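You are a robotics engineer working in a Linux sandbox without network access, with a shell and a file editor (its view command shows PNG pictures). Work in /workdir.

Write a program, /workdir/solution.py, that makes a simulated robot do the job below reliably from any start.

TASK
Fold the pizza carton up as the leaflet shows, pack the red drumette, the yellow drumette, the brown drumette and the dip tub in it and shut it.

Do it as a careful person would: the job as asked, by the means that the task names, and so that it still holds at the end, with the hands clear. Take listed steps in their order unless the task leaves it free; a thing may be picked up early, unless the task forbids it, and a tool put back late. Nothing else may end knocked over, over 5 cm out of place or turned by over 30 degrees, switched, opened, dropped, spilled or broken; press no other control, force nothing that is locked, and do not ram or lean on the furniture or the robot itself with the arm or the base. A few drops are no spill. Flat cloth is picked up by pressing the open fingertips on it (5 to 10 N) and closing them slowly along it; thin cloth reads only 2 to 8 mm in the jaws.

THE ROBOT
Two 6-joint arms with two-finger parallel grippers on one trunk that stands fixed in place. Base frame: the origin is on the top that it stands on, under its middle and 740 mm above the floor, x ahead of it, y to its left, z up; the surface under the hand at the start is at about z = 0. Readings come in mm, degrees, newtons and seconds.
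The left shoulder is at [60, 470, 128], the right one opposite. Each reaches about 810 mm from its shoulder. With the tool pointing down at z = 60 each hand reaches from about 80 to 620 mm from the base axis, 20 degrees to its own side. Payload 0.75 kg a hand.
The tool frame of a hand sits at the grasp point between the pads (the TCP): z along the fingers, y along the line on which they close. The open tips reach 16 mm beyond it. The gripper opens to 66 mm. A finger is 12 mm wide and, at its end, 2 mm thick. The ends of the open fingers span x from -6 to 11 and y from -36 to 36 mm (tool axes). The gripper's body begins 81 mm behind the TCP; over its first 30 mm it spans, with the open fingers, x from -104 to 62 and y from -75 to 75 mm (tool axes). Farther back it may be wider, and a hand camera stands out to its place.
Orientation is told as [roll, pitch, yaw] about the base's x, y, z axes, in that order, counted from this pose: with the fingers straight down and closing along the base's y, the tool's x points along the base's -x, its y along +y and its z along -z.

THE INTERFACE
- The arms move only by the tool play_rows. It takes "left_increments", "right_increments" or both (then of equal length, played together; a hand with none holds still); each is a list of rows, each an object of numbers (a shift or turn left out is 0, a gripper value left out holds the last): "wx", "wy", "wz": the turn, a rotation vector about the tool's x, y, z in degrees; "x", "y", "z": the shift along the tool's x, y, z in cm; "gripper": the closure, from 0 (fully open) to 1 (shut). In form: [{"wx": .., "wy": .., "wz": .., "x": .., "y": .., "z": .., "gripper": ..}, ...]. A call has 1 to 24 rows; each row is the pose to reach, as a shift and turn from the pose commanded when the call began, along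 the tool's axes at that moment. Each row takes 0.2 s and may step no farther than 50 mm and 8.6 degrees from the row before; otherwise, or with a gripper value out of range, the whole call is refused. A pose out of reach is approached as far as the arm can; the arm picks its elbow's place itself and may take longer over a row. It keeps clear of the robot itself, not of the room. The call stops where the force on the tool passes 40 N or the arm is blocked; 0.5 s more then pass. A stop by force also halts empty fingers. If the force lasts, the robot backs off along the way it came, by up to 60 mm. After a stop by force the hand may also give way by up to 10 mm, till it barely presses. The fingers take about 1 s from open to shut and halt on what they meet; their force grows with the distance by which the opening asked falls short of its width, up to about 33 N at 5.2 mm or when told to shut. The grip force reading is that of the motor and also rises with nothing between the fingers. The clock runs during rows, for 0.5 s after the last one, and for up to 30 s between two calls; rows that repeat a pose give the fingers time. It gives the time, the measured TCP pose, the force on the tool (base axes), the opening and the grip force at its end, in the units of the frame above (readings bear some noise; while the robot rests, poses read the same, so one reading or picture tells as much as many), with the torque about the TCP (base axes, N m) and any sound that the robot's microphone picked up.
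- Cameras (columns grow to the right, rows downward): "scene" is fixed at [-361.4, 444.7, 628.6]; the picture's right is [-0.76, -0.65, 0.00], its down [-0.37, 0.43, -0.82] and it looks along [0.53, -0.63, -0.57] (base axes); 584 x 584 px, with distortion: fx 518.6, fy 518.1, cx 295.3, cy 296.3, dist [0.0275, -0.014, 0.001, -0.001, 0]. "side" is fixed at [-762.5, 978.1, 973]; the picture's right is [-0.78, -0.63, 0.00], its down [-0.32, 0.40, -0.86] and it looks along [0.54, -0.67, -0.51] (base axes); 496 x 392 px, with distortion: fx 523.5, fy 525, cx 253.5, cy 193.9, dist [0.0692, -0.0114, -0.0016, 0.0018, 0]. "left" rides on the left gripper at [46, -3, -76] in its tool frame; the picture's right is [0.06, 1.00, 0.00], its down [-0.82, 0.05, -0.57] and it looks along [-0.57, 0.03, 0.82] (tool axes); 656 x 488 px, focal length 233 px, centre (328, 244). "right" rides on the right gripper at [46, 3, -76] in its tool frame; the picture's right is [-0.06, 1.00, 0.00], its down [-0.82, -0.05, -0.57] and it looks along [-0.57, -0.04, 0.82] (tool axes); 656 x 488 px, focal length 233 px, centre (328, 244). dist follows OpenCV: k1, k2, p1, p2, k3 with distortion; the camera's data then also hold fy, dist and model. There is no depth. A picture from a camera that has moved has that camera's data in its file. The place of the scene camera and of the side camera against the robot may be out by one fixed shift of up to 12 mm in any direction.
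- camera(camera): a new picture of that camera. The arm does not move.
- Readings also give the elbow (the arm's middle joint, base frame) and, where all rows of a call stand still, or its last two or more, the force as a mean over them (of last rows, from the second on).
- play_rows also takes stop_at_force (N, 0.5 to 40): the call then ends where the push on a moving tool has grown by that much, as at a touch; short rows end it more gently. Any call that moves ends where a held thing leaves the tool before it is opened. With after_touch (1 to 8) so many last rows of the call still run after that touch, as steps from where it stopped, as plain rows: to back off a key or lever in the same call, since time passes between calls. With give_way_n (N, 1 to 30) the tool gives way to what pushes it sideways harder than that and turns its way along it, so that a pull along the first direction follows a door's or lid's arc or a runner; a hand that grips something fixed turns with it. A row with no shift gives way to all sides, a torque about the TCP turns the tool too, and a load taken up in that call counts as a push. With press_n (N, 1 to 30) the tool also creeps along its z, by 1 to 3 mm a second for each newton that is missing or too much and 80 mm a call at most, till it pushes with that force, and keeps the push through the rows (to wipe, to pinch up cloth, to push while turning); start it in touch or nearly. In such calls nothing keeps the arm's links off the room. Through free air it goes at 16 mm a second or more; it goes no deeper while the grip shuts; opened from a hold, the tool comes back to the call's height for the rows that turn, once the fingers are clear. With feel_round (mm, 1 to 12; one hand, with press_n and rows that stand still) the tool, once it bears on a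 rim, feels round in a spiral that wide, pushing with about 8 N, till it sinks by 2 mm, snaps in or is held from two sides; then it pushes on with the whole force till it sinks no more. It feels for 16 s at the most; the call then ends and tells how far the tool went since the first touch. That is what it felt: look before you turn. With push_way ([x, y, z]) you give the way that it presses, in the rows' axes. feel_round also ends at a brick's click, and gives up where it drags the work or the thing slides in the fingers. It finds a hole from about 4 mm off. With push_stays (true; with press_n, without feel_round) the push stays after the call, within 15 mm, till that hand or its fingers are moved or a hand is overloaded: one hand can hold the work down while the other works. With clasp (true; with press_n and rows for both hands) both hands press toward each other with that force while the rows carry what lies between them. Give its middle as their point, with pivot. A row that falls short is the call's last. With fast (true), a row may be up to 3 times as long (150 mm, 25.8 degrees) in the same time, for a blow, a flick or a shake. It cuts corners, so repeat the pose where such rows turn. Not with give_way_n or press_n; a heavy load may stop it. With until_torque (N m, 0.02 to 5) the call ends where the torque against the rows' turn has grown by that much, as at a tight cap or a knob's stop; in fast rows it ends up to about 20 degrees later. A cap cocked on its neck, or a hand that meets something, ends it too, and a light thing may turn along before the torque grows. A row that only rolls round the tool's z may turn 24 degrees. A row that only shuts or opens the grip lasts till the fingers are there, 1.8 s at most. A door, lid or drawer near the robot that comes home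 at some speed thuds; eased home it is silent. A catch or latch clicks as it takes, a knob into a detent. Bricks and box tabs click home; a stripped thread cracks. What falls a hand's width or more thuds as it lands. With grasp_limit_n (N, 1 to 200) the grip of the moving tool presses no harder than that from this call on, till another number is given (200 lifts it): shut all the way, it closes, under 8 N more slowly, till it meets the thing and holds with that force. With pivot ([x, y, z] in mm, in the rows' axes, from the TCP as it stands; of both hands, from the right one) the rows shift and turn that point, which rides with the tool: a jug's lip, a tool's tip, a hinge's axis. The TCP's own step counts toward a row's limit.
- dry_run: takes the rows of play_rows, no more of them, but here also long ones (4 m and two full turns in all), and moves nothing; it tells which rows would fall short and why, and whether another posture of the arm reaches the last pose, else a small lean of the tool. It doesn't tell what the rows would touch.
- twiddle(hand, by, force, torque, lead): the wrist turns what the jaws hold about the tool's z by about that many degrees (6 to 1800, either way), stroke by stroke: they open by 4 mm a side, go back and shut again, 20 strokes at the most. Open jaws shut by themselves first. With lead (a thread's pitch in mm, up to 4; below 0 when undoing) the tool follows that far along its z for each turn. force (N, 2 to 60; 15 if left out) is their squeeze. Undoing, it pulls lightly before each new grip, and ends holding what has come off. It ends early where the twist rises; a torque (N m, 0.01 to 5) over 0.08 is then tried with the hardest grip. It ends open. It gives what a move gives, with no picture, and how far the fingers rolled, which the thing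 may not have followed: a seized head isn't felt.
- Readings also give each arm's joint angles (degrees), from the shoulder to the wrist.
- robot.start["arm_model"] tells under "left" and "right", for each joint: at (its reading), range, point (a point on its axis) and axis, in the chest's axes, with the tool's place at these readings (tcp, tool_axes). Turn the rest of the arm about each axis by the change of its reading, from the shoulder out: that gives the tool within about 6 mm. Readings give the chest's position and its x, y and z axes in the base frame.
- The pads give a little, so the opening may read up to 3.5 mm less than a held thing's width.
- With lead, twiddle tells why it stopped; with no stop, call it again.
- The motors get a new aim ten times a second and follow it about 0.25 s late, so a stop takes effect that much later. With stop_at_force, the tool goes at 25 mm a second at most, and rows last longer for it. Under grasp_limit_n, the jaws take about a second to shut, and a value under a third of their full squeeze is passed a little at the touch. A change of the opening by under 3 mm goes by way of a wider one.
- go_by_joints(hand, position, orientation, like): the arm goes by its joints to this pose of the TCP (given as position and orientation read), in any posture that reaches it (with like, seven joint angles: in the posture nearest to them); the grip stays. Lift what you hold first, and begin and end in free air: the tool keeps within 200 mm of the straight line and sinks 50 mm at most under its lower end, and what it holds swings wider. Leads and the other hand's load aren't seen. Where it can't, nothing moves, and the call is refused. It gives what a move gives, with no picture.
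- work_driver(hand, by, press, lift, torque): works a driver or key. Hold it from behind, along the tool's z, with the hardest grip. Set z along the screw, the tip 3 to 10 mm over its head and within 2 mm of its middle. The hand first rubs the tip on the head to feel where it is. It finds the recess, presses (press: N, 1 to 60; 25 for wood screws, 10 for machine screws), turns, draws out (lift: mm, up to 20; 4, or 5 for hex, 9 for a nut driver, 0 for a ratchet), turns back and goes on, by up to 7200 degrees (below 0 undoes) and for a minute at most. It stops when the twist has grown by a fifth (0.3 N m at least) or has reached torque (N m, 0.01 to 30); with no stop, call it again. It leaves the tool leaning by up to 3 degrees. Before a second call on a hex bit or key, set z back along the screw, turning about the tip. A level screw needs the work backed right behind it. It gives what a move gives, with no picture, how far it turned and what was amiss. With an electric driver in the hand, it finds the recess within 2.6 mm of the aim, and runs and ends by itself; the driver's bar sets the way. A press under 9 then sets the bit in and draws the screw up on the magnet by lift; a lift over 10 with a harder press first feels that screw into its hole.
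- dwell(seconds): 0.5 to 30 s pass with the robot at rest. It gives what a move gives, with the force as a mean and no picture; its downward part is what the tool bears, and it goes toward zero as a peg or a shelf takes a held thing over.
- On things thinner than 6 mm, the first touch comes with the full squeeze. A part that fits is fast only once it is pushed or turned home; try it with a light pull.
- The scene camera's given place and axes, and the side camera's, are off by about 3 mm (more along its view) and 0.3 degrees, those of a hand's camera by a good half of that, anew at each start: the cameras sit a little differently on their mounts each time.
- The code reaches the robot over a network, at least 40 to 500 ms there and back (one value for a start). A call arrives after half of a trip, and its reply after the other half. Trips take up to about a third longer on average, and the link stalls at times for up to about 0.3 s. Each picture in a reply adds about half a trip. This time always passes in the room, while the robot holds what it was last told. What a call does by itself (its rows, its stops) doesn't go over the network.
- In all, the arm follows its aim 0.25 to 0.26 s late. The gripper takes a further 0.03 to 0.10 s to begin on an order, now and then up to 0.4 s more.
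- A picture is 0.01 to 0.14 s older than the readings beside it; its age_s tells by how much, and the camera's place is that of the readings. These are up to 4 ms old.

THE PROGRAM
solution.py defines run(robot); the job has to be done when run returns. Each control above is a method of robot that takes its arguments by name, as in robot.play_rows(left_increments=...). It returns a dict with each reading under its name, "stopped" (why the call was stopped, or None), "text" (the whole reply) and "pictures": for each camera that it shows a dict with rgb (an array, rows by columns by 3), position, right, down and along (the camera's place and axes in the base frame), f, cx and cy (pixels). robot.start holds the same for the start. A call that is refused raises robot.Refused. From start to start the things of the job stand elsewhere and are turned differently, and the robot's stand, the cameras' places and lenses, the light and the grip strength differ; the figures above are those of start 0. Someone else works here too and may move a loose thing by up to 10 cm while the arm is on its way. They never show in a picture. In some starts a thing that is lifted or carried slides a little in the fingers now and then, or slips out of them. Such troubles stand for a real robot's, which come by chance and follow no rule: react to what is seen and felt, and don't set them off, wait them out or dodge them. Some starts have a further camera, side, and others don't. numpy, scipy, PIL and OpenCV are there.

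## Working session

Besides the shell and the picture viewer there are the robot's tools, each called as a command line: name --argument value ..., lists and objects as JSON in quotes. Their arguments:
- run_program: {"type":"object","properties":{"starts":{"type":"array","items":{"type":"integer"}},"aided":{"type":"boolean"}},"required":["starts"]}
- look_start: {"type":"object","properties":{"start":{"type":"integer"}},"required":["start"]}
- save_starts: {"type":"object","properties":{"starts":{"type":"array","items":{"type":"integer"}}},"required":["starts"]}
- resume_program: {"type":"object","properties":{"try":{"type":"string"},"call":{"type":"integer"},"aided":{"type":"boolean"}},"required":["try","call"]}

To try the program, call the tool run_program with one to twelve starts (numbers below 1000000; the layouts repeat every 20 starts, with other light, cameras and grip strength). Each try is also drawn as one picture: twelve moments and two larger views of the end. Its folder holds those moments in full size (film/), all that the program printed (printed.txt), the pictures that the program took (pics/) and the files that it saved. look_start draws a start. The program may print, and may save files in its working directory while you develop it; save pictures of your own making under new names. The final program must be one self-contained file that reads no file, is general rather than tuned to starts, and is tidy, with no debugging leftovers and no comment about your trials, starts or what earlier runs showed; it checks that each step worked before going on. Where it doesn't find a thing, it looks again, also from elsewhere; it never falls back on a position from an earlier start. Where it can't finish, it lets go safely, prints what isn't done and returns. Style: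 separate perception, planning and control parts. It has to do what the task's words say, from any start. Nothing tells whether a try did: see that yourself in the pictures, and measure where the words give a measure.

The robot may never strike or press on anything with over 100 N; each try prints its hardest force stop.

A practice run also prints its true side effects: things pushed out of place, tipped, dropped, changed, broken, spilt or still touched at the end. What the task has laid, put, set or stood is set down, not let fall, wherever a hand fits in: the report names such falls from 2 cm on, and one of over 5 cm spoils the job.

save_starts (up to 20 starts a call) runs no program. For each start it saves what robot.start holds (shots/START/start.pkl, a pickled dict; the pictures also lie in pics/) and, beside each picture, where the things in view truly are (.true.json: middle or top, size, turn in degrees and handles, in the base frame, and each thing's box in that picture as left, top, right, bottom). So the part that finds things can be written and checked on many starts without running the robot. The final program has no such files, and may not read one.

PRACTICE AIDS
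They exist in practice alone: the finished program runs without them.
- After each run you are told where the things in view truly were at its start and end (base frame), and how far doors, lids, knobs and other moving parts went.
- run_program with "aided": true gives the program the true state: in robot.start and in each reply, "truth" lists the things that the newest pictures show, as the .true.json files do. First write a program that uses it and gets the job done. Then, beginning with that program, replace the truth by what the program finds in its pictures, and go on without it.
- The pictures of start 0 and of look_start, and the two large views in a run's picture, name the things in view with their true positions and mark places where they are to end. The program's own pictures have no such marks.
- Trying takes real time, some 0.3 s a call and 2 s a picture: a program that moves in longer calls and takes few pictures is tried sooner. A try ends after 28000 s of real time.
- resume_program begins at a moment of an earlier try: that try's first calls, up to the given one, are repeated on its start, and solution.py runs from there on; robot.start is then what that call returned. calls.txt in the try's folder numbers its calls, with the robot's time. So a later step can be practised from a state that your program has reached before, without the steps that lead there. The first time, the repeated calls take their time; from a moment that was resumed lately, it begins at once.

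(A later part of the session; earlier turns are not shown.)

run_program --starts '[41,42,43,44,45,46,47,48,49,50,51,52]' --aided true

```text
start 41: the program did not end by itself; ended at 55 s after 19 calls; force stops 0; side effects: none; picture: runs/086_start41/film.png
truly, at the start (base frame, mm): pizza carton middle [56.0, -229.0, 2.0], turned -162.0 degrees; red drumette middle [343.0, 180.0, 18.0], turned 24.0 degrees; pizza carton inside top [57.0, -231.0, 3.0], turned -162.0 degrees; yellow drumette middle [372.0, 125.0, 19.0], turned -154.0 degrees; brown drumette middle [401.0, 71.0, 18.0], turned 32.0 degrees; dip tub middle [139.0, 93.0, 17.0], turned -139.0 degrees; oblong dish middle [372.0, 125.0, 6.0], turned 28.0 degrees; leaflet middle [477.0, -301.0, 133.0], turned -79.0 degrees; pizza carton left side middle [166.0, -193.0, 2.0], turned to 0.0 degrees (shut 90.0, open 0.0); pizza carton left back ear middle [200.0, -298.0, 2.0], turned to 0.0 degrees (shut 90.0, open 0.0); pizza carton left front ear middle [131.0, -87.0, 2.0], turned to -0.0 degrees (shut 90.0, open 0.0); pizza carton left lid wing middle [224.0, -405.0, 2.0], turned to 0.0 degrees (shut 90.0, open 0.0); pizza carton back wall middle [90.0, -334.0, 2.0], turned to -0.0 degrees (shut 90.0, open 0.0); pizza carton front wall middle [22.0, -124.0, 2.0], turned to -0.0 degrees (shut 90.0, open 0.0); pizza carton lid middle [123.0, -435.0, 2.0], turned to 0.0 degrees (shut 90.0, open 0.0); pizza carton wall top middle [13.0, -98.0, 2.0], turned to -0.0 degrees (shut 90.0, open 0.0)
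truly, at the end (base frame, mm): pizza carton middle [56.0, -229.0, 2.0], turned -162.0 degrees; red drumette middle [343.0, 180.0, 18.0], turned 24.0 degrees; pizza carton inside top [57.0, -231.0, 3.0], turned -162.0 degrees; yellow drumette middle [372.0, 125.0, 19.0], turned -154.0 degrees; brown drumette middle [401.0, 71.0, 18.0], turned 32.0 degrees; dip tub middle [139.0, 93.0, 17.0], turned -139.0 degrees; pizza carton lid flap middle [154.0, -531.0, 2.0], turned to 0.0 degrees (shut 90.0, open 0.0); oblong dish middle [372.0, 125.0, 6.0], turned 28.0 degrees; pizza carton lid middle [123.0, -435.0, 2.0], turned to 0.0 degrees (shut 90.0, open 0.0); pizza carton left lid wing middle [224.0, -405.0, 2.0], turned to 0.0 degrees (shut 90.0, open 0.0)
truly, parts that move: pizza carton left side turns from 90 (shut) to 0 (open) degrees: 0 at the start, 0 to 0 on the way, 0 at the end; pizza carton left back ear turns from 90 (shut) to 0 (open) degrees: 0 at the start, 0 to 0 on the way, 0 at the end; pizza carton left front ear turns from 90 (shut) to 0 (open) degrees: -0 at the start, -0 to -0 on the way, -0 at the end; pizza carton left lid wing turns from 90 (shut) to 0 (open) degrees: 0 at the start, 0 to 0 on the way, 0 at the end; pizza carton back wall turns from 90 (shut) to 0 (open) degrees: -0 at the start, -0 to -0 on the way, -0 at the end; pizza carton front wall turns from 90 (shut) to 0 (open) degrees: -0 at the start, -0 to -0 on the way, -0 at the end; pizza carton lid turns from 90 (shut) to 0 (open) degrees: 0 at the start, 0 to 0 on the way, 0 at the end; pizza carton wall top turns from 90 (shut) to 0 (open) degrees: -0 at the start, -0 to -0 on the way, -0 at the end

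start 42: the program ran to its end; ended at 741 s after 250 calls; force stops 0; side effects: none; picture: runs/086_start42/film.png
truly, at the start (base frame, mm): pizza carton middle [94.0, -240.0, 2.0], turned -162.0 degrees; red drumette middle [275.0, 386.0, 18.0], turned -31.0 degrees; pizza carton inside top [95.0, -241.0, 3.0], turned -162.0 degrees; yellow drumette middle [246.0, 331.0, 19.0], turned 151.0 degrees; brown drumette middle [219.0, 276.0, 18.0], turned -23.0 degrees; dip tub middle [238.0, 18.0, 17.0], turned -55.0 degrees; pizza carton left lid wing middle [261.0, -417.0, 2.0], turned to 0.0 degrees (shut 90.0, open 0.0); oblong dish middle [247.0, 331.0, 6.0], turned -27.0 degrees; pizza carton lid flap middle [190.0, -542.0, 2.0], turned to 0.0 degrees (shut 90.0, open 0.0); pizza carton left back ear middle [238.0, -310.0, 2.0], turned to 0.0 degrees (shut 90.0, open 0.0); pizza carton lid middle [160.0, -446.0, 2.0], turned to 0.0 degrees (shut 90.0, open 0.0); leaflet middle [452.0, -141.0, 133.0], turned -93.0 degrees; pizza carton back wall middle [128.0, -345.0, 2.0], turned to -0.0 degrees (shut 90.0, open 0.0); pizza carton left side middle [205.0, -205.0, 2.0], turned to 0.0 degrees (shut 90.0, open 0.0)
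truly, at the end (base frame, mm): pizza carton middle [206.0, -96.0, 2.0], turned 141.0 degrees; red drumette middle [275.0, 386.0, 18.0], turned -31.0 degrees; pizza carton inside top [205.0, -97.0, 3.0], turned 141.0 degrees; yellow drumette middle [246.0, 331.0, 19.0], turned 151.0 degrees; brown drumette middle [219.0, 276.0, 18.0], turned -23.0 degrees; dip tub middle [418.0, 180.0, 17.0], turned -55.0 degrees; pizza carton inner wall middle [267.0, -20.0, 58.0], turned to 58.5 degrees (shut 90.0, open 0.0); pizza carton wall top middle [280.0, -4.0, 42.0], turned to 38.8 degrees (shut 90.0, open 0.0); pizza carton front wall middle [270.0, -16.0, 20.0], turned to 50.0 degrees (shut 90.0, open 0.0); pizza carton left front ear middle [320.0, -71.0, 34.0], turned to 75.4 degrees (shut 90.0, open 0.0); pizza carton right front ear middle [206.0, 21.0, 34.0], turned to 75.3 degrees (shut 90.0, open 0.0); pizza carton left side middle [283.0, -158.0, 24.0], turned to 70.4 degrees (shut 90.0, open 0.0); pizza carton right side middle [129.0, -33.0, 24.0], turned to 70.4 degrees (shut 90.0, open 0.0); leaflet middle [452.0, -141.0, 133.0], turned -93.0 degrees; pizza carton back wall middle [136.0, -182.0, 2.0], turned to -0.0 degrees (shut 90.0, open 0.0); pizza carton left back ear middle [214.0, -244.0, 24.0], turned to -0.6 degrees (shut 90.0, open 0.0)
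truly, parts that move: pizza carton left lid wing turns from 90 (shut) to 0 (open) degrees: 0 at the start, 0 to 1.4 on the way, 1.4 at the end; pizza carton lid flap turns from 90 (shut) to 0 (open) degrees: 0 at the start, 0 to 0 on the way, 0 at the end; pizza carton left back ear turns from 90 (shut) to 0 (open) degrees: 0 at the start, -0.7 to 0 on the way, -0.6 at the end; pizza carton lid turns from 90 (shut) to 0 (open) degrees: 0 at the start, -0.2 to 0.2 on the way, -0.1 at the end; pizza carton back wall turns from 90 (shut) to 0 (open) degrees: -0 at the start, -0.3 to 1.4 on the way, -0 at the end; pizza carton left side turns from 90 (shut) to 0 (open) degrees: 0 at the start, 0 to 132.9 on the way, 70.4 at the end; pizza carton right side turns from 90 (shut) to 0 (open) degrees: 0 at the start, 0 to 131.7 on the way, 70.4 at the end; pizza carton front wall turns from 90 (shut) to 0 (open) degrees: -0 at the start, -0 to 99 on the way, 50 at the end

start 43: the program did not end by itself; ended at 54 s after 19 calls; force stops 0; side effects: none; picture: runs/086_start43/film.png
truly, at the start (base frame, mm): pizza carton middle [135.0, -239.0, 2.0], turned 179.0 degrees; red drumette middle [171.0, 93.0, 18.0], turned 101.0 degrees; pizza carton inside top [135.0, -241.0, 3.0], turned 179.0 degrees; yellow drumette middle [231.0, 108.0, 19.0], turned -77.0 degrees; brown drumette middle [290.0, 124.0, 18.0], turned 109.0 degrees; dip tub middle [333.0, -114.0, 17.0], turned -118.0 degrees; oblong dish middle [231.0, 108.0, 6.0], turned 105.0 degrees; pizza carton left front ear middle [252.0, -128.0, 2.0], turned to -0.0 degrees (shut 90.0, open 0.0); leaflet middle [551.0, -169.0, 133.0], turned -110.0 degrees; pizza carton inner wall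 middle [137.0, -74.0, 2.0], turned to 0.0 degrees (shut 90.0, open 0.0); pizza carton left side middle [251.0, -240.0, 2.0], turned to 0.0 degrees (shut 90.0, open 0.0); pizza carton wall top middle [136.0, -101.0, 2.0], turned to -0.0 degrees (shut 90.0, open 0.0); pizza carton left back ear middle [249.0, -351.0, 2.0], turned to 0.0 degrees (shut 90.0, open 0.0); pizza carton front wall middle [136.0, -129.0, 2.0], turned to -0.0 degrees (shut 90.0, open 0.0); pizza carton back wall middle [134.0, -350.0, 2.0], turned to -0.0 degrees (shut 90.0, open 0.0); pizza carton left lid wing middle [238.0, -460.0, 2.0], turned to 0.0 degrees (shut 90.0, open 0.0)
truly, at the end (base frame, mm): pizza carton middle [135.0, -239.0, 2.0], turned 179.0 degrees; red drumette middle [171.0, 93.0, 18.0], turned 101.0 degrees; pizza carton inside top [135.0, -241.0, 3.0], turned 179.0 degrees; yellow drumette middle [231.0, 108.0, 19.0], turned -77.0 degrees; brown drumette middle [290.0, 124.0, 18.0], turned 109.0 degrees; dip tub middle [333.0, -114.0, 17.0], turned -118.0 degrees; oblong dish middle [231.0, 108.0, 6.0], turned 105.0 degrees; pizza carton lid flap middle [132.0, -557.0, 2.0], turned to 0.0 degrees (shut 90.0, open 0.0); pizza carton left lid wing middle [238.0, -460.0, 2.0], turned to 0.0 degrees (shut 90.0, open 0.0); pizza carton lid middle [133.0, -456.0, 2.0], turned to 0.0 degrees (shut 90.0, open 0.0); pizza carton left back ear middle [249.0, -351.0, 2.0], turned to 0.0 degrees (shut 90.0, open 0.0); pizza carton back wall middle [134.0, -350.0, 2.0], turned to -0.0 degrees (shut 90.0, open 0.0)
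truly, parts that move: pizza carton left front ear turns from 90 (shut) to 0 (open) degrees: -0 at the start, -0 to -0 on the way, -0 at the end; pizza carton inner wall turns from 90 (shut) to 0 (open) degrees: 0 at the start, 0 to 0 on the way, 0 at the end; pizza carton left side turns from 90 (shut) to 0 (open) degrees: 0 at the start, 0 to 0 on the way, 0 at the end; pizza carton wall top turns from 90 (shut) to 0 (open) degrees: -0 at the start, -0 to -0 on the way, -0 at the end; pizza carton left back ear turns from 90 (shut) to 0 (open) degrees: 0 at the start, 0 to 0 on the way, 0 at the end; pizza carton front wall turns from 90 (shut) to 0 (open) degrees: -0 at the start, -0 to -0 on the way, -0 at the end; pizza carton back wall turns from 90 (shut) to 0 (open) degrees: -0 at the start, -0 to -0 on the way, -0 at the end; pizza carton left lid wing turns from 90 (shut) to 0 (open) degrees: 0 at the start, 0 to 0 on the way, 0 at the end

start 44: the program did not end by itself; ended at 52 s after 19 calls; force stops 0; side effects: none; picture: runs/086_start44/film.png
truly, at the start (base frame, mm): pizza carton middle [124.0, -210.0, 2.0], turned 151.0 degrees; red drumette middle [114.0, 234.0, 18.0], turned -21.0 degrees; pizza carton inside top [123.0, -212.0, 3.0], turned 151.0 degrees; yellow drumette middle [95.0, 175.0, 19.0], turned 161.0 degrees; brown drumette middle [78.0, 116.0, 18.0], turned -13.0 degrees; dip tub middle [271.0, 67.0, 17.0], turned 92.0 degrees; leaflet middle [491.0, -135.0, 133.0], turned -103.0 degrees; pizza carton left front ear middle [280.0, -168.0, 2.0], turned to -0.0 degrees (shut 90.0, open 0.0); pizza carton inner wall middle [204.0, -66.0, 2.0], turned to 0.0 degrees (shut 90.0, open 0.0); pizza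 carton wall top middle [191.0, -89.0, 2.0], turned to -0.0 degrees (shut 90.0, open 0.0); pizza carton front wall middle [178.0, -113.0, 2.0], turned to -0.0 degrees (shut 90.0, open 0.0); pizza carton left side middle [225.0, -266.0, 2.0], turned to 0.0 degrees (shut 90.0, open 0.0); oblong dish middle [95.0, 175.0, 6.0], turned -17.0 degrees; pizza carton right front ear middle [77.0, -56.0, 2.0], turned to -0.0 degrees (shut 90.0, open 0.0); pizza carton left back ear middle [172.0, -363.0, 2.0], turned to 0.0 degrees (shut 90.0, open 0.0); pizza carton right side middle [23.0, -154.0, 2.0], turned to 0.0 degrees (shut 90.0, open 0.0)
truly, at the end (base frame, mm): pizza carton middle [124.0, -210.0, 2.0], turned 151.0 degrees; red drumette middle [114.0, 234.0, 18.0], turned -21.0 degrees; pizza carton inside top [123.0, -212.0, 3.0], turned 151.0 degrees; yellow drumette middle [95.0, 175.0, 19.0], turned 161.0 degrees; brown drumette middle [78.0, 116.0, 18.0], turned -13.0 degrees; dip tub middle [271.0, 67.0, 17.0], turned 92.0 degrees; oblong dish middle [95.0, 175.0, 6.0], turned -17.0 degrees; pizza carton left lid wing middle [111.0, -453.0, 2.0], turned to 0.0 degrees (shut 90.0, open 0.0); pizza carton left back ear middle [172.0, -363.0, 2.0], turned to 0.0 degrees (shut 90.0, open 0.0)
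truly, parts that move: pizza carton left front ear turns from 90 (shut) to 0 (open) degrees: -0 at the start, -0 to -0 on the way, -0 at the end; pizza carton inner wall turns from 90 (shut) to 0 (open) degrees: 0 at the start, 0 to 0 on the way, 0 at the end; pizza carton wall top turns from 90 (shut) to 0 (open) degrees: -0 at the start, -0 to -0 on the way, -0 at the end; pizza carton front wall turns from 90 (shut) to 0 (open) degrees: -0 at the start, -0 to -0 on the way, -0 at the end; pizza carton left side turns from 90 (shut) to 0 (open) degrees: 0 at the start, 0 to 0 on the way, 0 at the end; pizza carton right front ear turns from 90 (shut) to 0 (open) degrees: -0 at the start, -0 to -0 on the way, -0 at the end; pizza carton left back ear turns from 90 (shut) to 0 (open) degrees: 0 at the start, 0 to 0 on the way, 0 at the end; pizza carton right side turns from 90 (shut) to 0 (open) degrees: 0 at the start, 0 to 0 on the way, 0 at the end

start 45: the program ran to its end; ended at 1388 s after 688 calls; force stops 2, the hardest at 46 N; side effects: none; picture: runs/086_start45/film.png
truly, at the start (base frame, mm): pizza carton middle [79.0, -215.0, 2.0], turned 145.0 degrees; red drumette middle [259.0, 73.0, 18.0], turned 126.0 degrees; pizza carton inside top [78.0, -217.0, 3.0], turned 145.0 degrees; yellow drumette middle [307.0, 113.0, 19.0], turned -52.0 degrees; brown drumette middle [353.0, 152.0, 18.0], turned 134.0 degrees; dip tub middle [315.0, -160.0, 17.0], turned -85.0 degrees; oblong dish middle [306.0, 113.0, 6.0], turned 130.0 degrees; pizza carton inner wall middle [174.0, -80.0, 2.0], turned to -0.0 degrees (shut 90.0, open 0.0); leaflet middle [494.0, -266.0, 133.0], turned -92.0 degrees; pizza carton wall top middle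 [158.0, -102.0, 2.0], turned to -0.0 degrees (shut 90.0, open 0.0); pizza carton front wall middle [143.0, -125.0, 2.0], turned to -0.0 degrees (shut 90.0, open 0.0); pizza carton left front ear middle [238.0, -190.0, 2.0], turned to -0.0 degrees (shut 90.0, open 0.0); pizza carton right front ear middle [49.0, -57.0, 2.0], turned to -0.0 degrees (shut 90.0, open 0.0); pizza carton left side middle [173.0, -282.0, 2.0], turned to 0.0 degrees (shut 90.0, open 0.0); pizza carton left back ear middle [110.0, -372.0, 2.0], turned to 0.0 degrees (shut 90.0, open 0.0); pizza carton right side middle [-16.0, -149.0, 2.0], turned to 0.0 degrees (shut 90.0, open 0.0)
truly, at the end (base frame, mm): pizza carton middle [254.0, -108.0, 2.0], turned 179.0 degrees; red drumette middle [301.0, -91.0, 17.0], turned -93.0 degrees; pizza carton inside top [254.0, -109.0, 3.0], turned 179.0 degrees; yellow drumette middle [253.0, -85.0, 18.0], turned 90.0 degrees; brown drumette middle [206.0, -86.0, 17.0], turned -91.0 degrees; dip tub middle [231.0, -156.0, 20.0], turned -118.0 degrees; oblong dish middle [306.0, 113.0, 6.0], turned 130.0 degrees; pizza carton wall top middle [255.0, -24.0, 50.0], turned to 87.6 degrees (shut 90.0, open 0.0); pizza carton right front ear middle [193.0, -23.0, 26.0], turned to 89.6 degrees (shut 90.0, open 0.0); pizza carton front wall middle [255.0, -21.0, 26.0], turned to 89.4 degrees (shut 90.0, open 0.0); pizza carton inner wall middle [255.0, -28.0, 26.0], turned to 91.6 degrees (shut 90.0, open 0.0); pizza carton lid flap middle [255.0, -32.0, 31.0], turned to 87.3 degrees (shut 90.0, open 0.0); pizza carton left front ear middle [318.0, -25.0, 26.0], turned to 89.6 degrees (shut 90.0, open 0.0)
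truly, parts that move: pizza carton inner wall turns from 90 (shut) to 0 (open) degrees: -0 at the start, -0 to 109.6 on the way, 91.6 at the end; pizza carton wall top turns from 90 (shut) to 0 (open) degrees: -0 at the start, -0 to 98 on the way, 87.6 at the end; pizza carton front wall turns from 90 (shut) to 0 (open) degrees: -0 at the start, -11.5 to 99.4 on the way, 89.4 at the end; pizza carton left front ear turns from 90 (shut) to 0 (open) degrees: -0 at the start, -0 to 116.4 on the way, 89.6 at the end; pizza carton right front ear turns from 90 (shut) to 0 (open) degrees: -0 at the start, -0.2 to 145.6 on the way, 89.6 at the end; pizza carton left side turns from 90 (shut) to 0 (open) degrees: 0 at the start, 0 to 130.7 on the way, 89.1 at the end; pizza carton left back ear turns from 90 (shut) to 0 (open) degrees: 0 at the start, -0.6 to 89.5 on the way, 89.4 at the end; pizza carton right side turns from 90 (shut) to 0 (open) degrees: 0 at the start, 0 to 131.4 on the way, 89.1 at the end

start 46: the program ran to its end; ended at 369 s after 159 calls; force stops 0; side effects: none; picture: runs/086_start46/film.png
truly, at the start (base frame, mm): pizza carton middle [9.0, -194.0, 2.0], turned 164.0 degrees; red drumette middle [102.0, 170.0, 18.0], turned 95.0 degrees; pizza carton inside top [8.0, -195.0, 3.0], turned 164.0 degrees; yellow drumette middle [164.0, 179.0, 19.0], turned -83.0 degrees; brown drumette middle [224.0, 189.0, 18.0], turned 103.0 degrees; dip tub middle [301.0, 50.0, 17.0], turned 42.0 degrees; oblong dish middle [163.0, 180.0, 6.0], turned 99.0 degrees; pizza carton left front ear middle [150.0, -117.0, 2.0], turned to -0.0 degrees (shut 90.0, open 0.0); leaflet middle [371.0, -299.0, 133.0], turned -77.0 degrees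; pizza carton left side middle [120.0, -225.0, 2.0], turned to 0.0 degrees (shut 90.0, open 0.0); pizza carton inner wall middle [53.0, -35.0, 2.0], turned to -0.0 degrees (shut 90.0, open 0.0); pizza carton wall top middle [46.0, -61.0, 2.0], turned to -0.0 degrees (shut 90.0, open 0.0); pizza carton front wall middle [39.0, -87.0, 2.0], turned to -0.0 degrees (shut 90.0, open 0.0); pizza carton left back ear middle [90.0, -331.0, 2.0], turned to 0.0 degrees (shut 90.0, open 0.0)
truly, at the end (base frame, mm): pizza carton middle [133.0, -206.0, 2.0], turned -174.0 degrees; red drumette middle [102.0, 170.0, 18.0], turned 95.0 degrees; pizza carton inside top [133.0, -207.0, 3.0], turned -174.0 degrees; yellow drumette middle [164.0, 179.0, 19.0], turned -83.0 degrees; brown drumette middle [224.0, 189.0, 18.0], turned 103.0 degrees; dip tub middle [276.0, 426.0, 17.0], turned 42.0 degrees; pizza carton right side middle [21.0, -217.0, 14.0], turned to 30.1 degrees (shut 90.0, open 0.0); pizza carton right back ear middle [32.0, -326.0, 14.0], turned to 0.1 degrees (shut 90.0, open 0.0); pizza carton right front ear middle [10.0, -105.0, 14.0], turned to 0.3 degrees (shut 90.0, open 0.0); pizza carton back wall middle [144.0, -316.0, 2.0], turned to -0.0 degrees (shut 90.0, open 0.0); pizza carton front wall middle [122.0, -95.0, 2.0], turned to 0.3 degrees (shut 90.0, open 0.0); pizza carton wall top middle [120.0, -68.0, 2.0], turned to -0.1 degrees (shut 90.0, open 0.0); pizza carton right lid wing middle [49.0, -434.0, 2.0], turned to 0.0 degrees (shut 90.0, open 0.0); pizza carton inner wall middle [117.0, -41.0, 2.0], turned to -0.0 degrees (shut 90.0, open 0.0); pizza carton left side middle [233.0, -196.0, 24.0], turned to 69.3 degrees (shut 90.0, open 0.0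); pizza carton lid middle [154.0, -421.0, 2.0], turned to 0.0 degrees (shut 90.0, open 0.0)
truly, parts that move: pizza carton left front ear turns from 90 (shut) to 0 (open) degrees: -0 at the start, -0.1 to -0 on the way, -0.1 at the end; pizza carton left side turns from 90 (shut) to 0 (open) degrees: 0 at the start, 0 to 131.6 on the way, 69.3 at the end; pizza carton inner wall turns from 90 (shut) to 0 (open) degrees: -0 at the start, -0 to -0 on the way, -0 at the end; pizza carton wall top turns from 90 (shut) to 0 (open) degrees: -0 at the start, -0.1 to -0 on the way, -0.1 at the end; pizza carton front wall turns from 90 (shut) to 0 (open) degrees: -0 at the start, -0 to 0.6 on the way, 0.3 at the end; pizza carton left back ear turns from 90 (shut) to 0 (open) degrees: 0 at the start, 0 to 0.1 on the way, 0.1 at the end; pizza carton back wall turns from 90 (shut) to 0 (open) degrees: -0 at the start, -0.7 to 0.3 on the way, -0 at the end; pizza carton lid turns from 90 (shut) to 0 (open) degrees: 0 at the start, -0.2 to 0.1 on the way, 0 at the end

start 47: the program ran to its end; ended at 568 s after 241 calls; force stops 0; side effects: none; picture: runs/086_start47/film.png
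truly, at the start (base frame, mm): pizza carton middle [30.0, -199.0, 2.0], turned 176.0 degrees; red drumette middle [225.0, 168.0, 18.0], turned 72.0 degrees; pizza carton inside top [30.0, -201.0, 3.0], turned 176.0 degrees; yellow drumette middle [285.0, 151.0, 19.0], turned -106.0 degrees; brown drumette middle [344.0, 137.0, 18.0], turned 80.0 degrees; dip tub middle [280.0, -161.0, 17.0], turned -22.0 degrees; oblong dish middle [284.0, 152.0, 6.0], turned 76.0 degrees; leaflet middle [515.0, -167.0, 133.0], turned -92.0 degrees; pizza carton left front ear middle [153.0, -95.0, 2.0], turned to -0.0 degrees (shut 90.0, open 0.0); pizza carton left side middle [145.0, -207.0, 2.0], turned to 0.0 degrees (shut 90.0, open 0.0); pizza carton left back ear middle [137.0, -317.0, 2.0], turned to 0.0 degrees (shut 90.0, open 0.0); pizza carton inner wall middle [42.0, -34.0, 2.0], turned to -0.0 degrees (shut 90.0, open 0.0); pizza carton wall top middle [40.0, -61.0, 2.0], turned to -0.0 degrees (shut 90.0, open 0.0); pizza carton front wall middle [38.0, -88.0, 2.0], turned to -0.0 degrees (shut 90.0, open 0.0); pizza carton left lid wing middle [120.0, -425.0, 2.0], turned to 0.0 degrees (shut 90.0, open 0.0); pizza carton back wall middle [22.0, -309.0, 2.0], turned to -0.0 degrees (shut 90.0, open 0.0)
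truly, at the end (base frame, mm): pizza carton middle [231.0, -230.0, 2.0], turned 160.0 degrees; red drumette middle [224.0, 168.0, 18.0], turned 72.0 degrees; pizza carton inside top [230.0, -231.0, 3.0], turned 160.0 degrees; yellow drumette middle [285.0, 152.0, 19.0], turned -106.0 degrees; brown drumette middle [344.0, 137.0, 18.0], turned 80.0 degrees; dip tub middle [504.0, -248.0, 17.0], turned -22.0 degrees; pizza carton right side middle [123.0, -189.0, 2.0], turned to 0.2 degrees (shut 90.0, open 0.0); pizza carton right back ear middle [84.0, -293.0, 2.0], turned to 0.4 degrees (shut 90.0, open 0.0); pizza carton back wall middle [192.0, -334.0, 2.0], turned to 0.0 degrees (shut 90.0, open 0.0); pizza carton right front ear middle [162.0, -84.0, 2.0], turned to 0.1 degrees (shut 90.0, open 0.0); pizza carton front wall middle [270.0, -126.0, 2.0], turned to 0.1 degrees (shut 90.0, open 0.0); pizza carton wall top middle [279.0, -100.0, 2.0], turned to -0.0 degrees (shut 90.0, open 0.0); pizza carton left side middle [339.0, -270.0, 2.0], turned to 0.3 degrees (shut 90.0, open 0.0); pizza carton inner wall middle [289.0, -75.0, 2.0], turned to 0.0 degrees (shut 90.0, open 0.0); pizza carton right lid wing middle [55.0, -398.0, 2.0], turned to 0.1 degrees (shut 90.0, open 0.0); pizza carton left back ear middle [301.0, -373.0, 2.0], turned to 0.3 degrees (shut 90.0, open 0.0)
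truly, parts that move: pizza carton left front ear turns from 90 (shut) to 0 (open) degrees: -0 at the start, -0 to -0 on the way, 0 at the end; pizza carton left side turns from 90 (shut) to 0 (open) degrees: 0 at the start, 0 to 0.3 on the way, 0.3 at the end; pizza carton left back ear turns from 90 (shut) to 0 (open) degrees: 0 at the start, 0 to 0.3 on the way, 0.3 at the end; pizza carton inner wall turns from 90 (shut) to 0 (open) degrees: -0 at the start, -0 to 0.1 on the way, 0 at the end; pizza carton wall top turns from 90 (shut) to 0 (open) degrees: -0 at the start, -0.1 to 0.1 on the way, -0 at the end; pizza carton front wall turns from 90 (shut) to 0 (open) degrees: -0 at the start, -0.1 to 0.2 on the way, 0.1 at the end; pizza carton left lid wing turns from 90 (shut) to 0 (open) degrees: 0 at the start, 0 to 0 on the way, 0 at the end; pizza carton back wall turns from 90 (shut) to 0 (open) degrees: -0 at the start, -0 to 0.1 on the way, 0 at the end

start 48: the program ran to its end; ended at 1044 s after 334 calls; force stops 2, the hardest at 49 N; side effects: wb dish was pushed out of place; picture: runs/086_start48/film.png
truly, at the start (base frame, mm): pizza carton middle [41.0, -270.0, 2.0], turned 177.0 degrees; red drumette middle [153.0, 149.0, 18.0], turned 3.0 degrees; pizza carton inside top [41.0, -272.0, 3.0], turned 177.0 degrees; yellow drumette middle [160.0, 86.0, 19.0], turned -175.0 degrees; brown drumette middle [168.0, 26.0, 18.0], turned 11.0 degrees; dip tub middle [332.0, 21.0, 17.0], turned -18.0 degrees; leaflet middle [423.0, -346.0, 133.0], turned -91.0 degrees; oblong dish middle [160.0, 87.0, 6.0], turned 7.0 degrees; pizza carton left front ear middle [162.0, -164.0, 2.0], turned to -0.0 degrees (shut 90.0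, open 0.0); pizza carton inner wall middle [50.0, -105.0, 2.0], turned to 0.0 degrees (shut 90.0, open 0.0); pizza carton wall top middle [48.0, -132.0, 2.0], turned to -0.0 degrees (shut 90.0, open 0.0); pizza carton left back ear middle [150.0, -386.0, 2.0], turned to 0.0 degrees (shut 90.0, open 0.0); pizza carton front wall middle [47.0, -159.0, 2.0], turned to -0.0 degrees (shut 90.0, open 0.0); pizza carton left side middle [156.0, -276.0, 2.0], turned to 0.0 degrees (shut 90.0, open 0.0); pizza carton left lid wing middle [134.0, -495.0, 2.0], turned to 0.0 degrees (shut 90.0, open 0.0); pizza carton back wall middle [35.0, -381.0, 2.0], turned to -0.0 degrees (shut 90.0, open 0.0)
truly, at the end (base frame, mm): pizza carton middle [193.0, -127.0, 2.0], turned 147.0 degrees; red drumette middle [302.0, 597.0, 18.0], turned 1.0 degrees; pizza carton inside top [192.0, -129.0, 3.0], turned 147.0 degrees; yellow drumette middle [308.0, 534.0, 19.0], turned -176.0 degrees; brown drumette middle [315.0, 474.0, 18.0], turned 10.0 degrees; dip tub middle [444.0, 527.0, 17.0], turned -18.0 degrees; pizza carton inner wall middle [251.0, -35.0, 54.0], turned to 56.2 degrees (shut 90.0, open 0.0); pizza carton wall top middle [260.0, -21.0, 34.0], turned to 41.8 degrees (shut 90.0, open 0.0); pizza carton front wall middle [250.0, -38.0, 16.0], turned to 37.2 degrees (shut 90.0, open 0.0); pizza carton right front ear middle [180.0, -13.0, 34.0], turned to 77.6 degrees (shut 90.0, open 0.0); pizza carton left front ear middle [306.0, -88.0, 33.0], turned to 67.9 degrees (shut 90.0, open 0.0); pizza carton right side middle [109.0, -73.0, 24.0], turned to 70.3 degrees (shut 90.0, open 0.0); pizza carton left side middle [276.0, -181.0, 24.0], turned to 70.2 degrees (shut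 90.0, open 0.0); pizza carton back wall middle [133.0, -220.0, 2.0], turned to -0.0 degrees (shut 90.0, open 0.0); pizza carton right back ear middle [49.0, -166.0, 24.0], turned to -0.6 degrees (shut 90.0, open 0.0); pizza carton left back ear middle [217.0, -274.0, 24.0], turned to -0.4 degrees (shut 90.0, open 0.0)
truly, parts that move: pizza carton left front ear turns from 90 (shut) to 0 (open) degrees: -0 at the start, -0.2 to 118.4 on the way, 67.9 at the end; pizza carton inner wall turns from 90 (shut) to 0 (open) degrees: 0 at the start, 0 to 110.8 on the way, 56.2 at the end; pizza carton wall top turns from 90 (shut) to 0 (open) degrees: -0 at the start, -0 to 94.1 on the way, 41.8 at the end; pizza carton left back ear turns from 90 (shut) to 0 (open) degrees: 0 at the start, -0.5 to 0.2 on the way, -0.4 at the end; pizza carton front wall turns from 90 (shut) to 0 (open) degrees: -0 at the start, -0 to 99.4 on the way, 37.2 at the end; pizza carton left side turns from 90 (shut) to 0 (open) degrees: 0 at the start, 0 to 130.6 on the way, 70.2 at the end; pizza carton left lid wing turns from 90 (shut) to 0 (open) degrees: 0 at the start, 0 to 1.3 on the way, 1.2 at the end; pizza carton back wall turns from 90 (shut) to 0 (open) degrees: -0 at the start, -1.6 to 1.2 on the way, -0 at the end

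start 49: the program ran to its end; ended at 1494 s after 639 calls; force stops 0; side effects: none; picture: runs/086_start49/film.png
truly, at the start (base frame, mm): pizza carton middle [29.0, -210.0, 2.0], turned 177.0 degrees; red drumette middle [466.0, -69.0, 18.0], turned -90.0 degrees; pizza carton inside top [29.0, -212.0, 3.0], turned 177.0 degrees; yellow drumette middle [404.0, -72.0, 19.0], turned 92.0 degrees; brown drumette middle [343.0, -77.0, 18.0], turned -82.0 degrees; dip tub middle [224.0, 33.0, 17.0], turned -101.0 degrees; leaflet middle [424.0, -451.0, 133.0], turned -100.0 degrees; pizza carton left back ear middle [138.0, -327.0, 2.0], turned to 0.0 degrees (shut 90.0, open 0.0); pizza carton left lid wing middle [121.0, -435.0, 2.0], turned to 0.0 degrees (shut 90.0, open 0.0); pizza carton left side middle [145.0, -217.0, 2.0], turned to 0.0 degrees (shut 90.0, open 0.0); pizza carton back wall middle [22.0, -320.0, 2.0], turned to -0.0 degrees (shut 90.0, open 0.0); pizza carton lid middle [16.0, -426.0, 2.0], turned to 0.0 degrees (shut 90.0, open 0.0); pizza carton left front ear middle [151.0, -105.0, 2.0], turned to -0.0 degrees (shut 90.0, open 0.0); oblong dish middle [405.0, -73.0, 6.0], turned -86.0 degrees
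truly, at the end (base frame, mm): pizza carton middle [283.0, 106.0, 2.0], turned -1.0 degrees; red drumette middle [235.0, 87.0, 17.0], turned -92.0 degrees; pizza carton inside top [283.0, 108.0, 3.0], turned -1.0 degrees; yellow drumette middle [284.0, 84.0, 18.0], turned -88.0 degrees; brown drumette middle [329.0, 83.0, 17.0], turned 90.0 degrees; dip tub middle [307.0, 150.0, 20.0], turned -12.0 degrees; pizza carton left back ear middle [219.0, 191.0, 26.0], turned to 89.4 degrees (shut 90.0, open 0.0); pizza carton back wall middle [284.0, 194.0, 26.0], turned to 88.1 degrees (shut 90.0, open 0.0); pizza carton right back ear middle [349.0, 189.0, 26.0], turned to 89.4 degrees (shut 90.0, open 0.0); pizza carton lid middle [283.0, 113.0, 49.0], turned to 92.5 degrees (shut 90.0, open 0.0); pizza carton left lid wing middle [197.0, 111.0, 30.0], turned to 94.3 degrees (shut 90.0, open 0.0); pizza carton left side middle [191.0, 108.0, 26.0], turned to 89.2 degrees (shut 90.0, open 0.0); leaflet middle [424.0, -451.0, 133.0], turned -100.0 degrees; pizza carton right lid wing middle [368.0, 109.0, 30.0], turned to 94.8 degrees (shut 90.0, open 0.0); pizza carton right side middle [375.0, 105.0, 26.0], turned to 89.2 degrees (shut 90.0, open 0.0); pizza carton wall top middle [282.0, 23.0, 50.0], turned to 88.9 degrees (shut 90.0, open 0.0)
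truly, parts that move: pizza carton left back ear turns from 90 (shut) to 0 (open) degrees: 0 at the start, 0 to 90 on the way, 89.4 at the end; pizza carton left lid wing turns from 90 (shut) to 0 (open) degrees: 0 at the start, 0 to 172 on the way, 94.3 at the end; pizza carton left side turns from 90 (shut) to 0 (open) degrees: 0 at the start, 0 to 128.7 on the way, 89.2 at the end; pizza carton back wall turns from 90 (shut) to 0 (open) degrees: -0 at the start, -1.5 to 90.5 on the way, 88.1 at the end; pizza carton lid turns from 90 (shut) to 0 (open) degrees: 0 at the start, -0.9 to 92.5 on the way, 92.5 at the end; pizza carton left front ear turns from 90 (shut) to 0 (open) degrees: -0 at the start, -0.2 to 122.8 on the way, 89.6 at the end; pizza carton right back ear turns from 90 (shut) to 0 (open) degrees: 0 at the start, -0.7 to 89.6 on the way, 89.4 at the end; pizza carton right lid wing turns from 90 (shut) to 0 (open) degrees: 0 at the start, 0 to 172 on the way, 94.8 at the end

start 50: the program ran to its end; ended at 837 s after 268 calls; force stops 0; side effects: none; picture: runs/086_start50/film.png
truly, at the start (base frame, mm): pizza carton middle [72.0, -200.0, 2.0], turned 150.0 degrees; red drumette middle [313.0, 183.0, 18.0], turned -7.0 degrees; pizza carton inside top [71.0, -202.0, 3.0], turned 150.0 degrees; yellow drumette middle [308.0, 120.0, 19.0], turned 175.0 degrees; brown drumette middle [305.0, 59.0, 18.0], turned 1.0 degrees; dip tub middle [361.0, -101.0, 17.0], turned 12.0 degrees; oblong dish middle [309.0, 121.0, 6.0], turned -3.0 degrees; pizza carton inner wall middle [156.0, -58.0, 2.0], turned to -0.0 degrees (shut 90.0, open 0.0); leaflet middle [547.0, -188.0, 133.0], turned -91.0 degrees; pizza carton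 left front ear middle [229.0, -162.0, 2.0], turned to -0.0 degrees (shut 90.0, open 0.0); pizza carton wall top middle [142.0, -81.0, 2.0], turned to -0.0 degrees (shut 90.0, open 0.0); pizza carton left side middle [172.0, -259.0, 2.0], turned to 0.0 degrees (shut 90.0, open 0.0); pizza carton front wall middle [128.0, -105.0, 2.0], turned to -0.0 degrees (shut 90.0, open 0.0); pizza carton left back ear middle [116.0, -354.0, 2.0], turned to 0.0 degrees (shut 90.0, open 0.0); pizza carton right front ear middle [30.0, -45.0, 2.0], turned to -0.0 degrees (shut 90.0, open 0.0); pizza carton back wall middle [16.0, -296.0, 2.0], turned to -0.0 degrees (shut 90.0, open 0.0)
truly, at the end (base frame, mm): pizza carton middle [154.0, -199.0, 2.0], turned 156.0 degrees; red drumette middle [313.0, 183.0, 18.0], turned -7.0 degrees; pizza carton inside top [154.0, -200.0, 3.0], turned 156.0 degrees; yellow drumette middle [308.0, 120.0, 19.0], turned 175.0 degrees; brown drumette middle [305.0, 59.0, 18.0], turned 1.0 degrees; dip tub middle [481.0, 123.0, 17.0], turned -18.0 degrees; pizza carton inner wall middle [207.0, -81.0, 66.0], turned to 1.5 degrees (shut 90.0, open 0.0); pizza carton right front ear middle [124.0, -84.0, 34.0], turned to 71.6 degrees (shut 90.0, open 0.0); pizza carton wall top middle [203.0, -90.0, 41.0], turned to 17.7 degrees (shut 90.0, open 0.0); pizza carton front wall middle [196.0, -105.0, 20.0], turned to 49.5 degrees (shut 90.0, open 0.0); pizza carton right side middle [63.0, -158.0, 24.0], turned to 68.5 degrees (shut 90.0, open 0.0); pizza carton left front ear middle [262.0, -144.0, 34.0], turned to 68.8 degrees (shut 90.0, open 0.0); pizza carton left side middle [247.0, -240.0, 24.0], turned to 66.5 degrees (shut 90.0, open 0.0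); pizza carton right back ear middle [18.0, -259.0, 24.0], turned to -0.4 degrees (shut 90.0, open 0.0); pizza carton back wall middle [109.0, -300.0, 2.0], turned to -0.0 degrees (shut 90.0, open 0.0); pizza carton left back ear middle [202.0, -341.0, 23.0], turned to -0.2 degrees (shut 90.0, open 0.0)
truly, parts that move: pizza carton inner wall turns from 90 (shut) to 0 (open) degrees: -0 at the start, -0 to 13 on the way, 1.5 at the end; pizza carton left front ear turns from 90 (shut) to 0 (open) degrees: -0 at the start, -0 to 122.6 on the way, 68.8 at the end; pizza carton wall top turns from 90 (shut) to 0 (open) degrees: -0 at the start, -0 to 35.6 on the way, 17.7 at the end; pizza carton left side turns from 90 (shut) to 0 (open) degrees: 0 at the start, 0 to 127.7 on the way, 66.5 at the end; pizza carton front wall turns from 90 (shut) to 0 (open) degrees: -0 at the start, -0 to 97.7 on the way, 49.5 at the end; pizza carton left back ear turns from 90 (shut) to 0 (open) degrees: 0 at the start, -0.2 to 0.3 on the way, -0.2 at the end; pizza carton right front ear turns from 90 (shut) to 0 (open) degrees: -0 at the start, -0 to 111.2 on the way, 71.6 at the end; pizza carton back wall turns from 90 (shut) to 0 (open) degrees: -0 at the start, -0.3 to 0.8 on the way, -0 at the end

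start 51: the program did not end by itself; ended at 111 s after 30 calls; force stops 0; side effects: none; picture: runs/086_start51/film.png
truly, at the start (base frame, mm): pizza carton middle [43.0, -172.0, 2.0], turned 177.0 degrees; red drumette middle [285.0, 24.0, 18.0], turned 121.0 degrees; pizza carton inside top [43.0, -174.0, 3.0], turned 177.0 degrees; yellow drumette middle [336.0, 59.0, 19.0], turned -57.0 degrees; brown drumette middle [385.0, 95.0, 18.0], turned 129.0 degrees; dip tub middle [275.0, -108.0, 17.0], turned -31.0 degrees; leaflet middle [508.0, -286.0, 133.0], turned -84.0 degrees; oblong dish middle [335.0, 59.0, 6.0], turned 125.0 degrees; pizza carton left front ear middle [165.0, -66.0, 2.0], turned to -0.0 degrees (shut 90.0, open 0.0); pizza carton left side middle [159.0, -179.0, 2.0], turned to 0.0 degrees (shut 90.0, open 0.0); pizza carton inner wall middle [52.0, -7.0, 2.0], turned to 0.0 degrees (shut 90.0, open 0.0); pizza carton wall top middle [51.0, -34.0, 2.0], turned to -0.0 degrees (shut 90.0, open 0.0); pizza carton front wall middle [49.0, -62.0, 2.0], turned to -0.0 degrees (shut 90.0, open 0.0); pizza carton left back ear middle [153.0, -289.0, 2.0], turned to 0.0 degrees (shut 90.0, open 0.0); pizza carton left lid wing middle [137.0, -397.0, 2.0], turned to 0.0 degrees (shut 90.0, open 0.0); pizza carton back wall middle [37.0, -283.0, 2.0], turned to -0.0 degrees (shut 90.0, open 0.0)
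truly, at the end (base frame, mm): pizza carton middle [43.0, -172.0, 2.0], turned 177.0 degrees; red drumette middle [285.0, 24.0, 18.0], turned 121.0 degrees; pizza carton inside top [43.0, -174.0, 3.0], turned 177.0 degrees; yellow drumette middle [336.0, 59.0, 19.0], turned -57.0 degrees; brown drumette middle [385.0, 95.0, 18.0], turned 129.0 degrees; dip tub middle [177.0, 145.0, 17.0], turned -119.0 degrees; oblong dish middle [335.0, 59.0, 6.0], turned 125.0 degrees; pizza carton inner wall middle [52.0, -7.0, 2.0], turned to 0.0 degrees (shut 90.0, open 0.0); pizza carton left front ear middle [165.0, -66.0, 2.0], turned to -0.0 degrees (shut 90.0, open 0.0); pizza carton wall top middle [51.0, -34.0, 2.0], turned to -0.0 degrees (shut 90.0, open 0.0); pizza carton front wall middle [49.0, -62.0, 2.0], turned to -0.0 degrees (shut 90.0, open 0.0); pizza carton right front ear middle [-66.0, -54.0, 2.0], turned to -0.0 degrees (shut 90.0, open 0.0); pizza carton left side middle [159.0, -179.0, 2.0], turned to 0.0 degrees (shut 90.0, open 0.0); pizza carton left lid wing middle [137.0, -397.0, 2.0], turned to 0.0 degrees (shut 90.0, open 0.0); pizza carton right side middle [-72.0, -166.0, 2.0], turned to 0.0 degrees (shut 90.0, open 0.0); pizza carton left back ear middle [153.0, -289.0, 2.0], turned to 0.0 degrees (shut 90.0, open 0.0)
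truly, parts that move: pizza carton left front ear turns from 90 (shut) to 0 (open) degrees: -0 at the start, -0 to -0 on the way, -0 at the end; pizza carton left side turns from 90 (shut) to 0 (open) degrees: 0 at the start, 0 to 0 on the way, 0 at the end; pizza carton inner wall turns from 90 (shut) to 0 (open) degrees: 0 at the start, 0 to 0 on the way, 0 at the end; pizza carton wall top turns from 90 (shut) to 0 (open) degrees: -0 at the start, -0 to -0 on the way, -0 at the end; pizza carton front wall turns from 90 (shut) to 0 (open) degrees: -0 at the start, -0 to -0 on the way, -0 at the end; pizza carton left back ear turns from 90 (shut) to 0 (open) degrees: 0 at the start, 0 to 0 on the way, 0 at the end; pizza carton left lid wing turns from 90 (shut) to 0 (open) degrees: 0 at the start, 0 to 0 on the way, 0 at the end; pizza carton back wall turns from 90 (shut) to 0 (open) degrees: -0 at the start, -0 to -0 on the way, -0 at the end

start 52: the program did not end by itself; ended at 310 s after 130 calls; force stops 0; side effects: none; picture: runs/086_start52/film.png
truly, at the start (base frame, mm): pizza carton middle [93.0, -258.0, 2.0], turned 160.0 degrees; red drumette middle [281.0, 227.0, 18.0], turned -9.0 degrees; pizza carton inside top [92.0, -260.0, 3.0], turned 160.0 degrees; yellow drumette middle [276.0, 165.0, 19.0], turned 173.0 degrees; brown drumette middle [271.0, 104.0, 18.0], turned -1.0 degrees; dip tub middle [339.0, -183.0, 17.0], turned 67.0 degrees; oblong dish middle [276.0, 166.0, 6.0], turned -5.0 degrees; leaflet middle [505.0, -333.0, 133.0], turned -87.0 degrees; pizza carton left side middle [202.0, -298.0, 2.0], turned to 0.0 degrees (shut 90.0, open 0.0); pizza carton left front ear middle [240.0, -192.0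, 2.0], turned to -0.0 degrees (shut 90.0, open 0.0); pizza carton inner wall middle [149.0, -103.0, 2.0], turned to 0.0 degrees (shut 90.0, open 0.0); pizza carton wall top middle [140.0, -128.0, 2.0], turned to -0.0 degrees (shut 90.0, open 0.0); pizza carton left back ear middle [164.0, -401.0, 2.0], turned to 0.0 degrees (shut 90.0, open 0.0); pizza carton front wall middle [131.0, -154.0, 2.0], turned to -0.0 degrees (shut 90.0, open 0.0); pizza carton back wall middle [55.0, -362.0, 2.0], turned to -0.0 degrees (shut 90.0, open 0.0); pizza carton right front ear middle [23.0, -113.0, 2.0], turned to -0.0 degrees (shut 90.0, open 0.0)
truly, at the end (base frame, mm): pizza carton middle [93.0, -258.0, 2.0], turned 160.0 degrees; red drumette middle [281.0, 227.0, 18.0], turned -9.0 degrees; pizza carton inside top [92.0, -260.0, 3.0], turned 160.0 degrees; yellow drumette middle [276.0, 165.0, 19.0], turned 173.0 degrees; brown drumette middle [271.0, 104.0, 18.0], turned -1.0 degrees; dip tub middle [339.0, -181.0, 23.0], turned 92.0 degrees; oblong dish middle [276.0, 166.0, 6.0], turned -5.0 degrees; leaflet middle [505.0, -333.0, 133.0], turned -87.0 degrees; pizza carton left front ear middle [240.0, -192.0, 2.0], turned to -0.0 degrees (shut 90.0, open 0.0); pizza carton inner wall middle [149.0, -103.0, 2.0], turned to 0.0 degrees (shut 90.0, open 0.0); pizza carton wall top middle [140.0, -128.0, 2.0], turned to -0.0 degrees (shut 90.0, open 0.0); pizza carton front wall middle [131.0, -154.0, 2.0], turned to -0.0 degrees (shut 90.0, open 0.0); pizza carton left side middle [202.0, -298.0, 2.0], turned to 0.0 degrees (shut 90.0, open 0.0)
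truly, parts that move: pizza carton left side turns from 90 (shut) to 0 (open) degrees: 0 at the start, 0 to 0 on the way, 0 at the end; pizza carton left front ear turns from 90 (shut) to 0 (open) degrees: -0 at the start, -0 to -0 on the way, -0 at the end; pizza carton inner wall turns from 90 (shut) to 0 (open) degrees: 0 at the start, 0 to 0 on the way, 0 at the end; pizza carton wall top turns from 90 (shut) to 0 (open) degrees: -0 at the start, -0 to -0 on the way, -0 at the end; pizza carton left back ear turns from 90 (shut) to 0 (open) degrees: 0 at the start, 0 to 0 on the way, 0 at the end; pizza carton front wall turns from 90 (shut) to 0 (open) degrees: -0 at the start, -0 to -0 on the way, -0 at the end; pizza carton back wall turns from 90 (shut) to 0 (open) degrees: -0 at the start, -0 to -0 on the way, -0 at the end; pizza carton right front ear turns from 90 (shut) to 0 (open) degrees: -0 at the start, -0 to -0 on the way, -0 at the end
```

```bash
cd /workdir; for d in 41 43 44 51 52; do echo == $d; cat runs/086_start$d/log.txt | cut -c1-900; echo; cat runs/086_start$d/printed.txt | tail -5| cut -c1-300; tail -2 runs/086_start$d/calls.txt | cut -c1-200; done; cut -c1-60 tmp/sim_all.txt; grep -c '\*\*' tmp/sim_all.txt; nproc; free -g
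```

```text
== 41
lea dip red[2 4 -2] yel[4 -1 4] bro[0 7 2] dis[-1 5 -1]; 

18 55.1 s play_rows
19 55.2 s camera
== 43

18 54.0 s play_rows
19 54.2 s camera
== 44
lea[7 -1 0] dip red[2 6 0] yel[4 6 -6] bro[8 -7 -14] dis[2 6 0]; 

18 51.9 s play_rows
19 52.0 s camera
== 51
lea[5 7 1] dip red[-1 -1 5] yel[-2 5 -2] bro dis[-2 4 2]; 21 dip; 23 dip[-3 4 0]; 

29 110.1 s play_rows
30 110.4 s camera
== 52
7 err[6 11 0]; 10 err[12 1 0]; ! 12 row 8 (row 8: the arm would meet the robot's body; short by 5.0 mm and; 13 err[13 2 0]; lea[15 1 1] dip[11 2 0] red[-1 -5 -2] yel[6 -4 4] bro dis; 25 dip[8 1 0]; 27 dip[10 1 0]; PRINT putting the tub aside: the dip tub isn't in the fingers; 33 err[10 -2 0]; 

129 304.6 s play_rows
130 310.2 s play_rows
0 23+11s cost 460 legs 9 RS[165 -175 160] FW[195 -190 165] I
1 33+24s cost 440 legs 6 RS[180 -205 -185] LFE[210 -175 -185
2 43+44s cost 402 legs 8 RS[180 -160 -185] LFE[195 -145 -180
3 105+96s cost 509 legs 8 RS[180 -235 155] RFE[150 -175 135]
4 122+41s cost 342 legs 5 RFE[180 -160 150] IW[240 -85 145] 
5 91+22s cost 487 legs 8 LS[135 -175 145] (LS 0.44) (LS 0.50
6 21+45s cost 13181 legs 17 LS[15 -175 164] RS[105 -205 185]
7 60+17s cost 401 legs 6 RS[150 -205 176] RFE[240 -205 175] 
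8 29+17s cost 10473 legs 17 RS[120 -220 177] (RS 0.44) (RS 0
9 88+20s cost 615 legs 6 RS[150 125 130] (RS 0.38) (RS 0.38)
10 70+14s cost 410 legs 8 RS[105 -205 150] LS[135 -175 145] 
11 48+16s cost 664 legs 7 RS[180 -220 150] FW[120 -205 175] 
12 41+12s cost 427 legs 7 RS[135 -220 160] LFE[165 -205 140]
13 58+14s cost 756 legs 8 LS[60 -160 -177] RS[90 155 -220] .
14 52+16s cost 550 legs 10 LS[90 -190 -154] RS[90 -160 -145]
15 23+33s cost 961 legs 11 LS[90 -145 179] RS[75 35 90] RS[6
16 77+14s cost 322 legs 8 RS[195 -160 -170] RFE[240 -100 -18
17 53+18s cost 386 legs 6 RS[150 -205 -180] RFE[210 -175 -19
18 45+25s cost 955 legs 14 LS[15 -190 175] RS[75 35 90] RS[1
19 37+28s cost 4004 legs 11 RS[75 -190 100] RS[75 -190 100] 
2
2
               total        used        free      shared  buff/cache   available
Mem:               3           0           3           0           0           3
Swap:              0           0           0
```

```bash
cd /workdir && for d in runs/086_start*; do echo $d $(ls -l --time-style=+%H:%M:%S $d/rec_*.pkl | awk '{print $6}' | sort | sed -n '1p;$p' | tr '\n' ' ') $(grep -o 'done \[.*' $d/log.txt); done; dmesg 2>/dev/null | tail -5; cat /sys/fs/cgroup/memory.max /sys/fs/cgroup/memory.peak /sys/fs/cgroup/memory.events 2>/dev/null; df -h /workdir | tail -1; du -sh runs; grep '\*\*' tmp/sim_all.txt | cut -c1-500
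```

```text
runs/086_start41 05:55:01 05:56:10
runs/086_start42 05:56:31 06:30:38 done ['IW'] 250 2109s cpu 541;
runs/086_start43 05:55:40 05:56:46
runs/086_start44 05:54:58 05:56:05
runs/086_start45 05:56:32 06:40:57 done ['LID'] 688 2742s cpu 288;
runs/086_start46 05:55:45 06:14:16 done ['LS'] 159 1163s cpu 184;
runs/086_start47 05:56:28 06:22:18 done [] 241 1644s cpu 303;
runs/086_start48 05:56:42 06:38:36 done ['IW'] 334 2591s cpu 631;
runs/086_start49 05:56:34 06:44:09 done ['LID'] 639 2936s cpu 377;
runs/086_start50 05:55:04 06:30:58 done ['IW'] 268 2199s cpu 490;
runs/086_start51 05:55:43 06:02:13
runs/086_start52 05:55:13 06:01:45
/dev/vda        252G  4.4G   77G   6% /
2.8G	runs
6 21+45s cost 13181 legs 17 LS[15 -175 164] RS[105 -205 185] (RS 0.36) **NOLEG RS[105 -205 185] (RS 0.36) **RFE NONE FW[105 -205 170] IW[90 -160 110] . RBE[105 -220 30] . . LW[195 -25 110] (LW 0.44) LW[315 20 110] (LW 0.31) LW[315 20 110] (LW 0.50) (LW 0.50) (LW 0.31) **RW NONE **RW NONE RW[420 80 5] BW[360 80 -20] (BW 0.32) RD[390 80 -20] . lid[195 -10 -70]
8 29+17s cost 10473 legs 17 RS[120 -220 177] (RS 0.44) (RS 0.38) (RS 0.38) . LS[105 -190 100] LS[105 -190 100] RFE[105 -190 95] FW[75 -175 115] IW[180 -175 120] (IW 0.49) RBE[195 -145 165] LW[195 -130 175] (LW 0.38) LW[195 -130 175] (LW 0.38) LW[165 -115 180] LW[165 -115 180] **RW NONE **RW NONE . RW[360 230 330] flap[360 110 350] (BW 0.32) RD[375 65 360] lid[375 110 370]
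```

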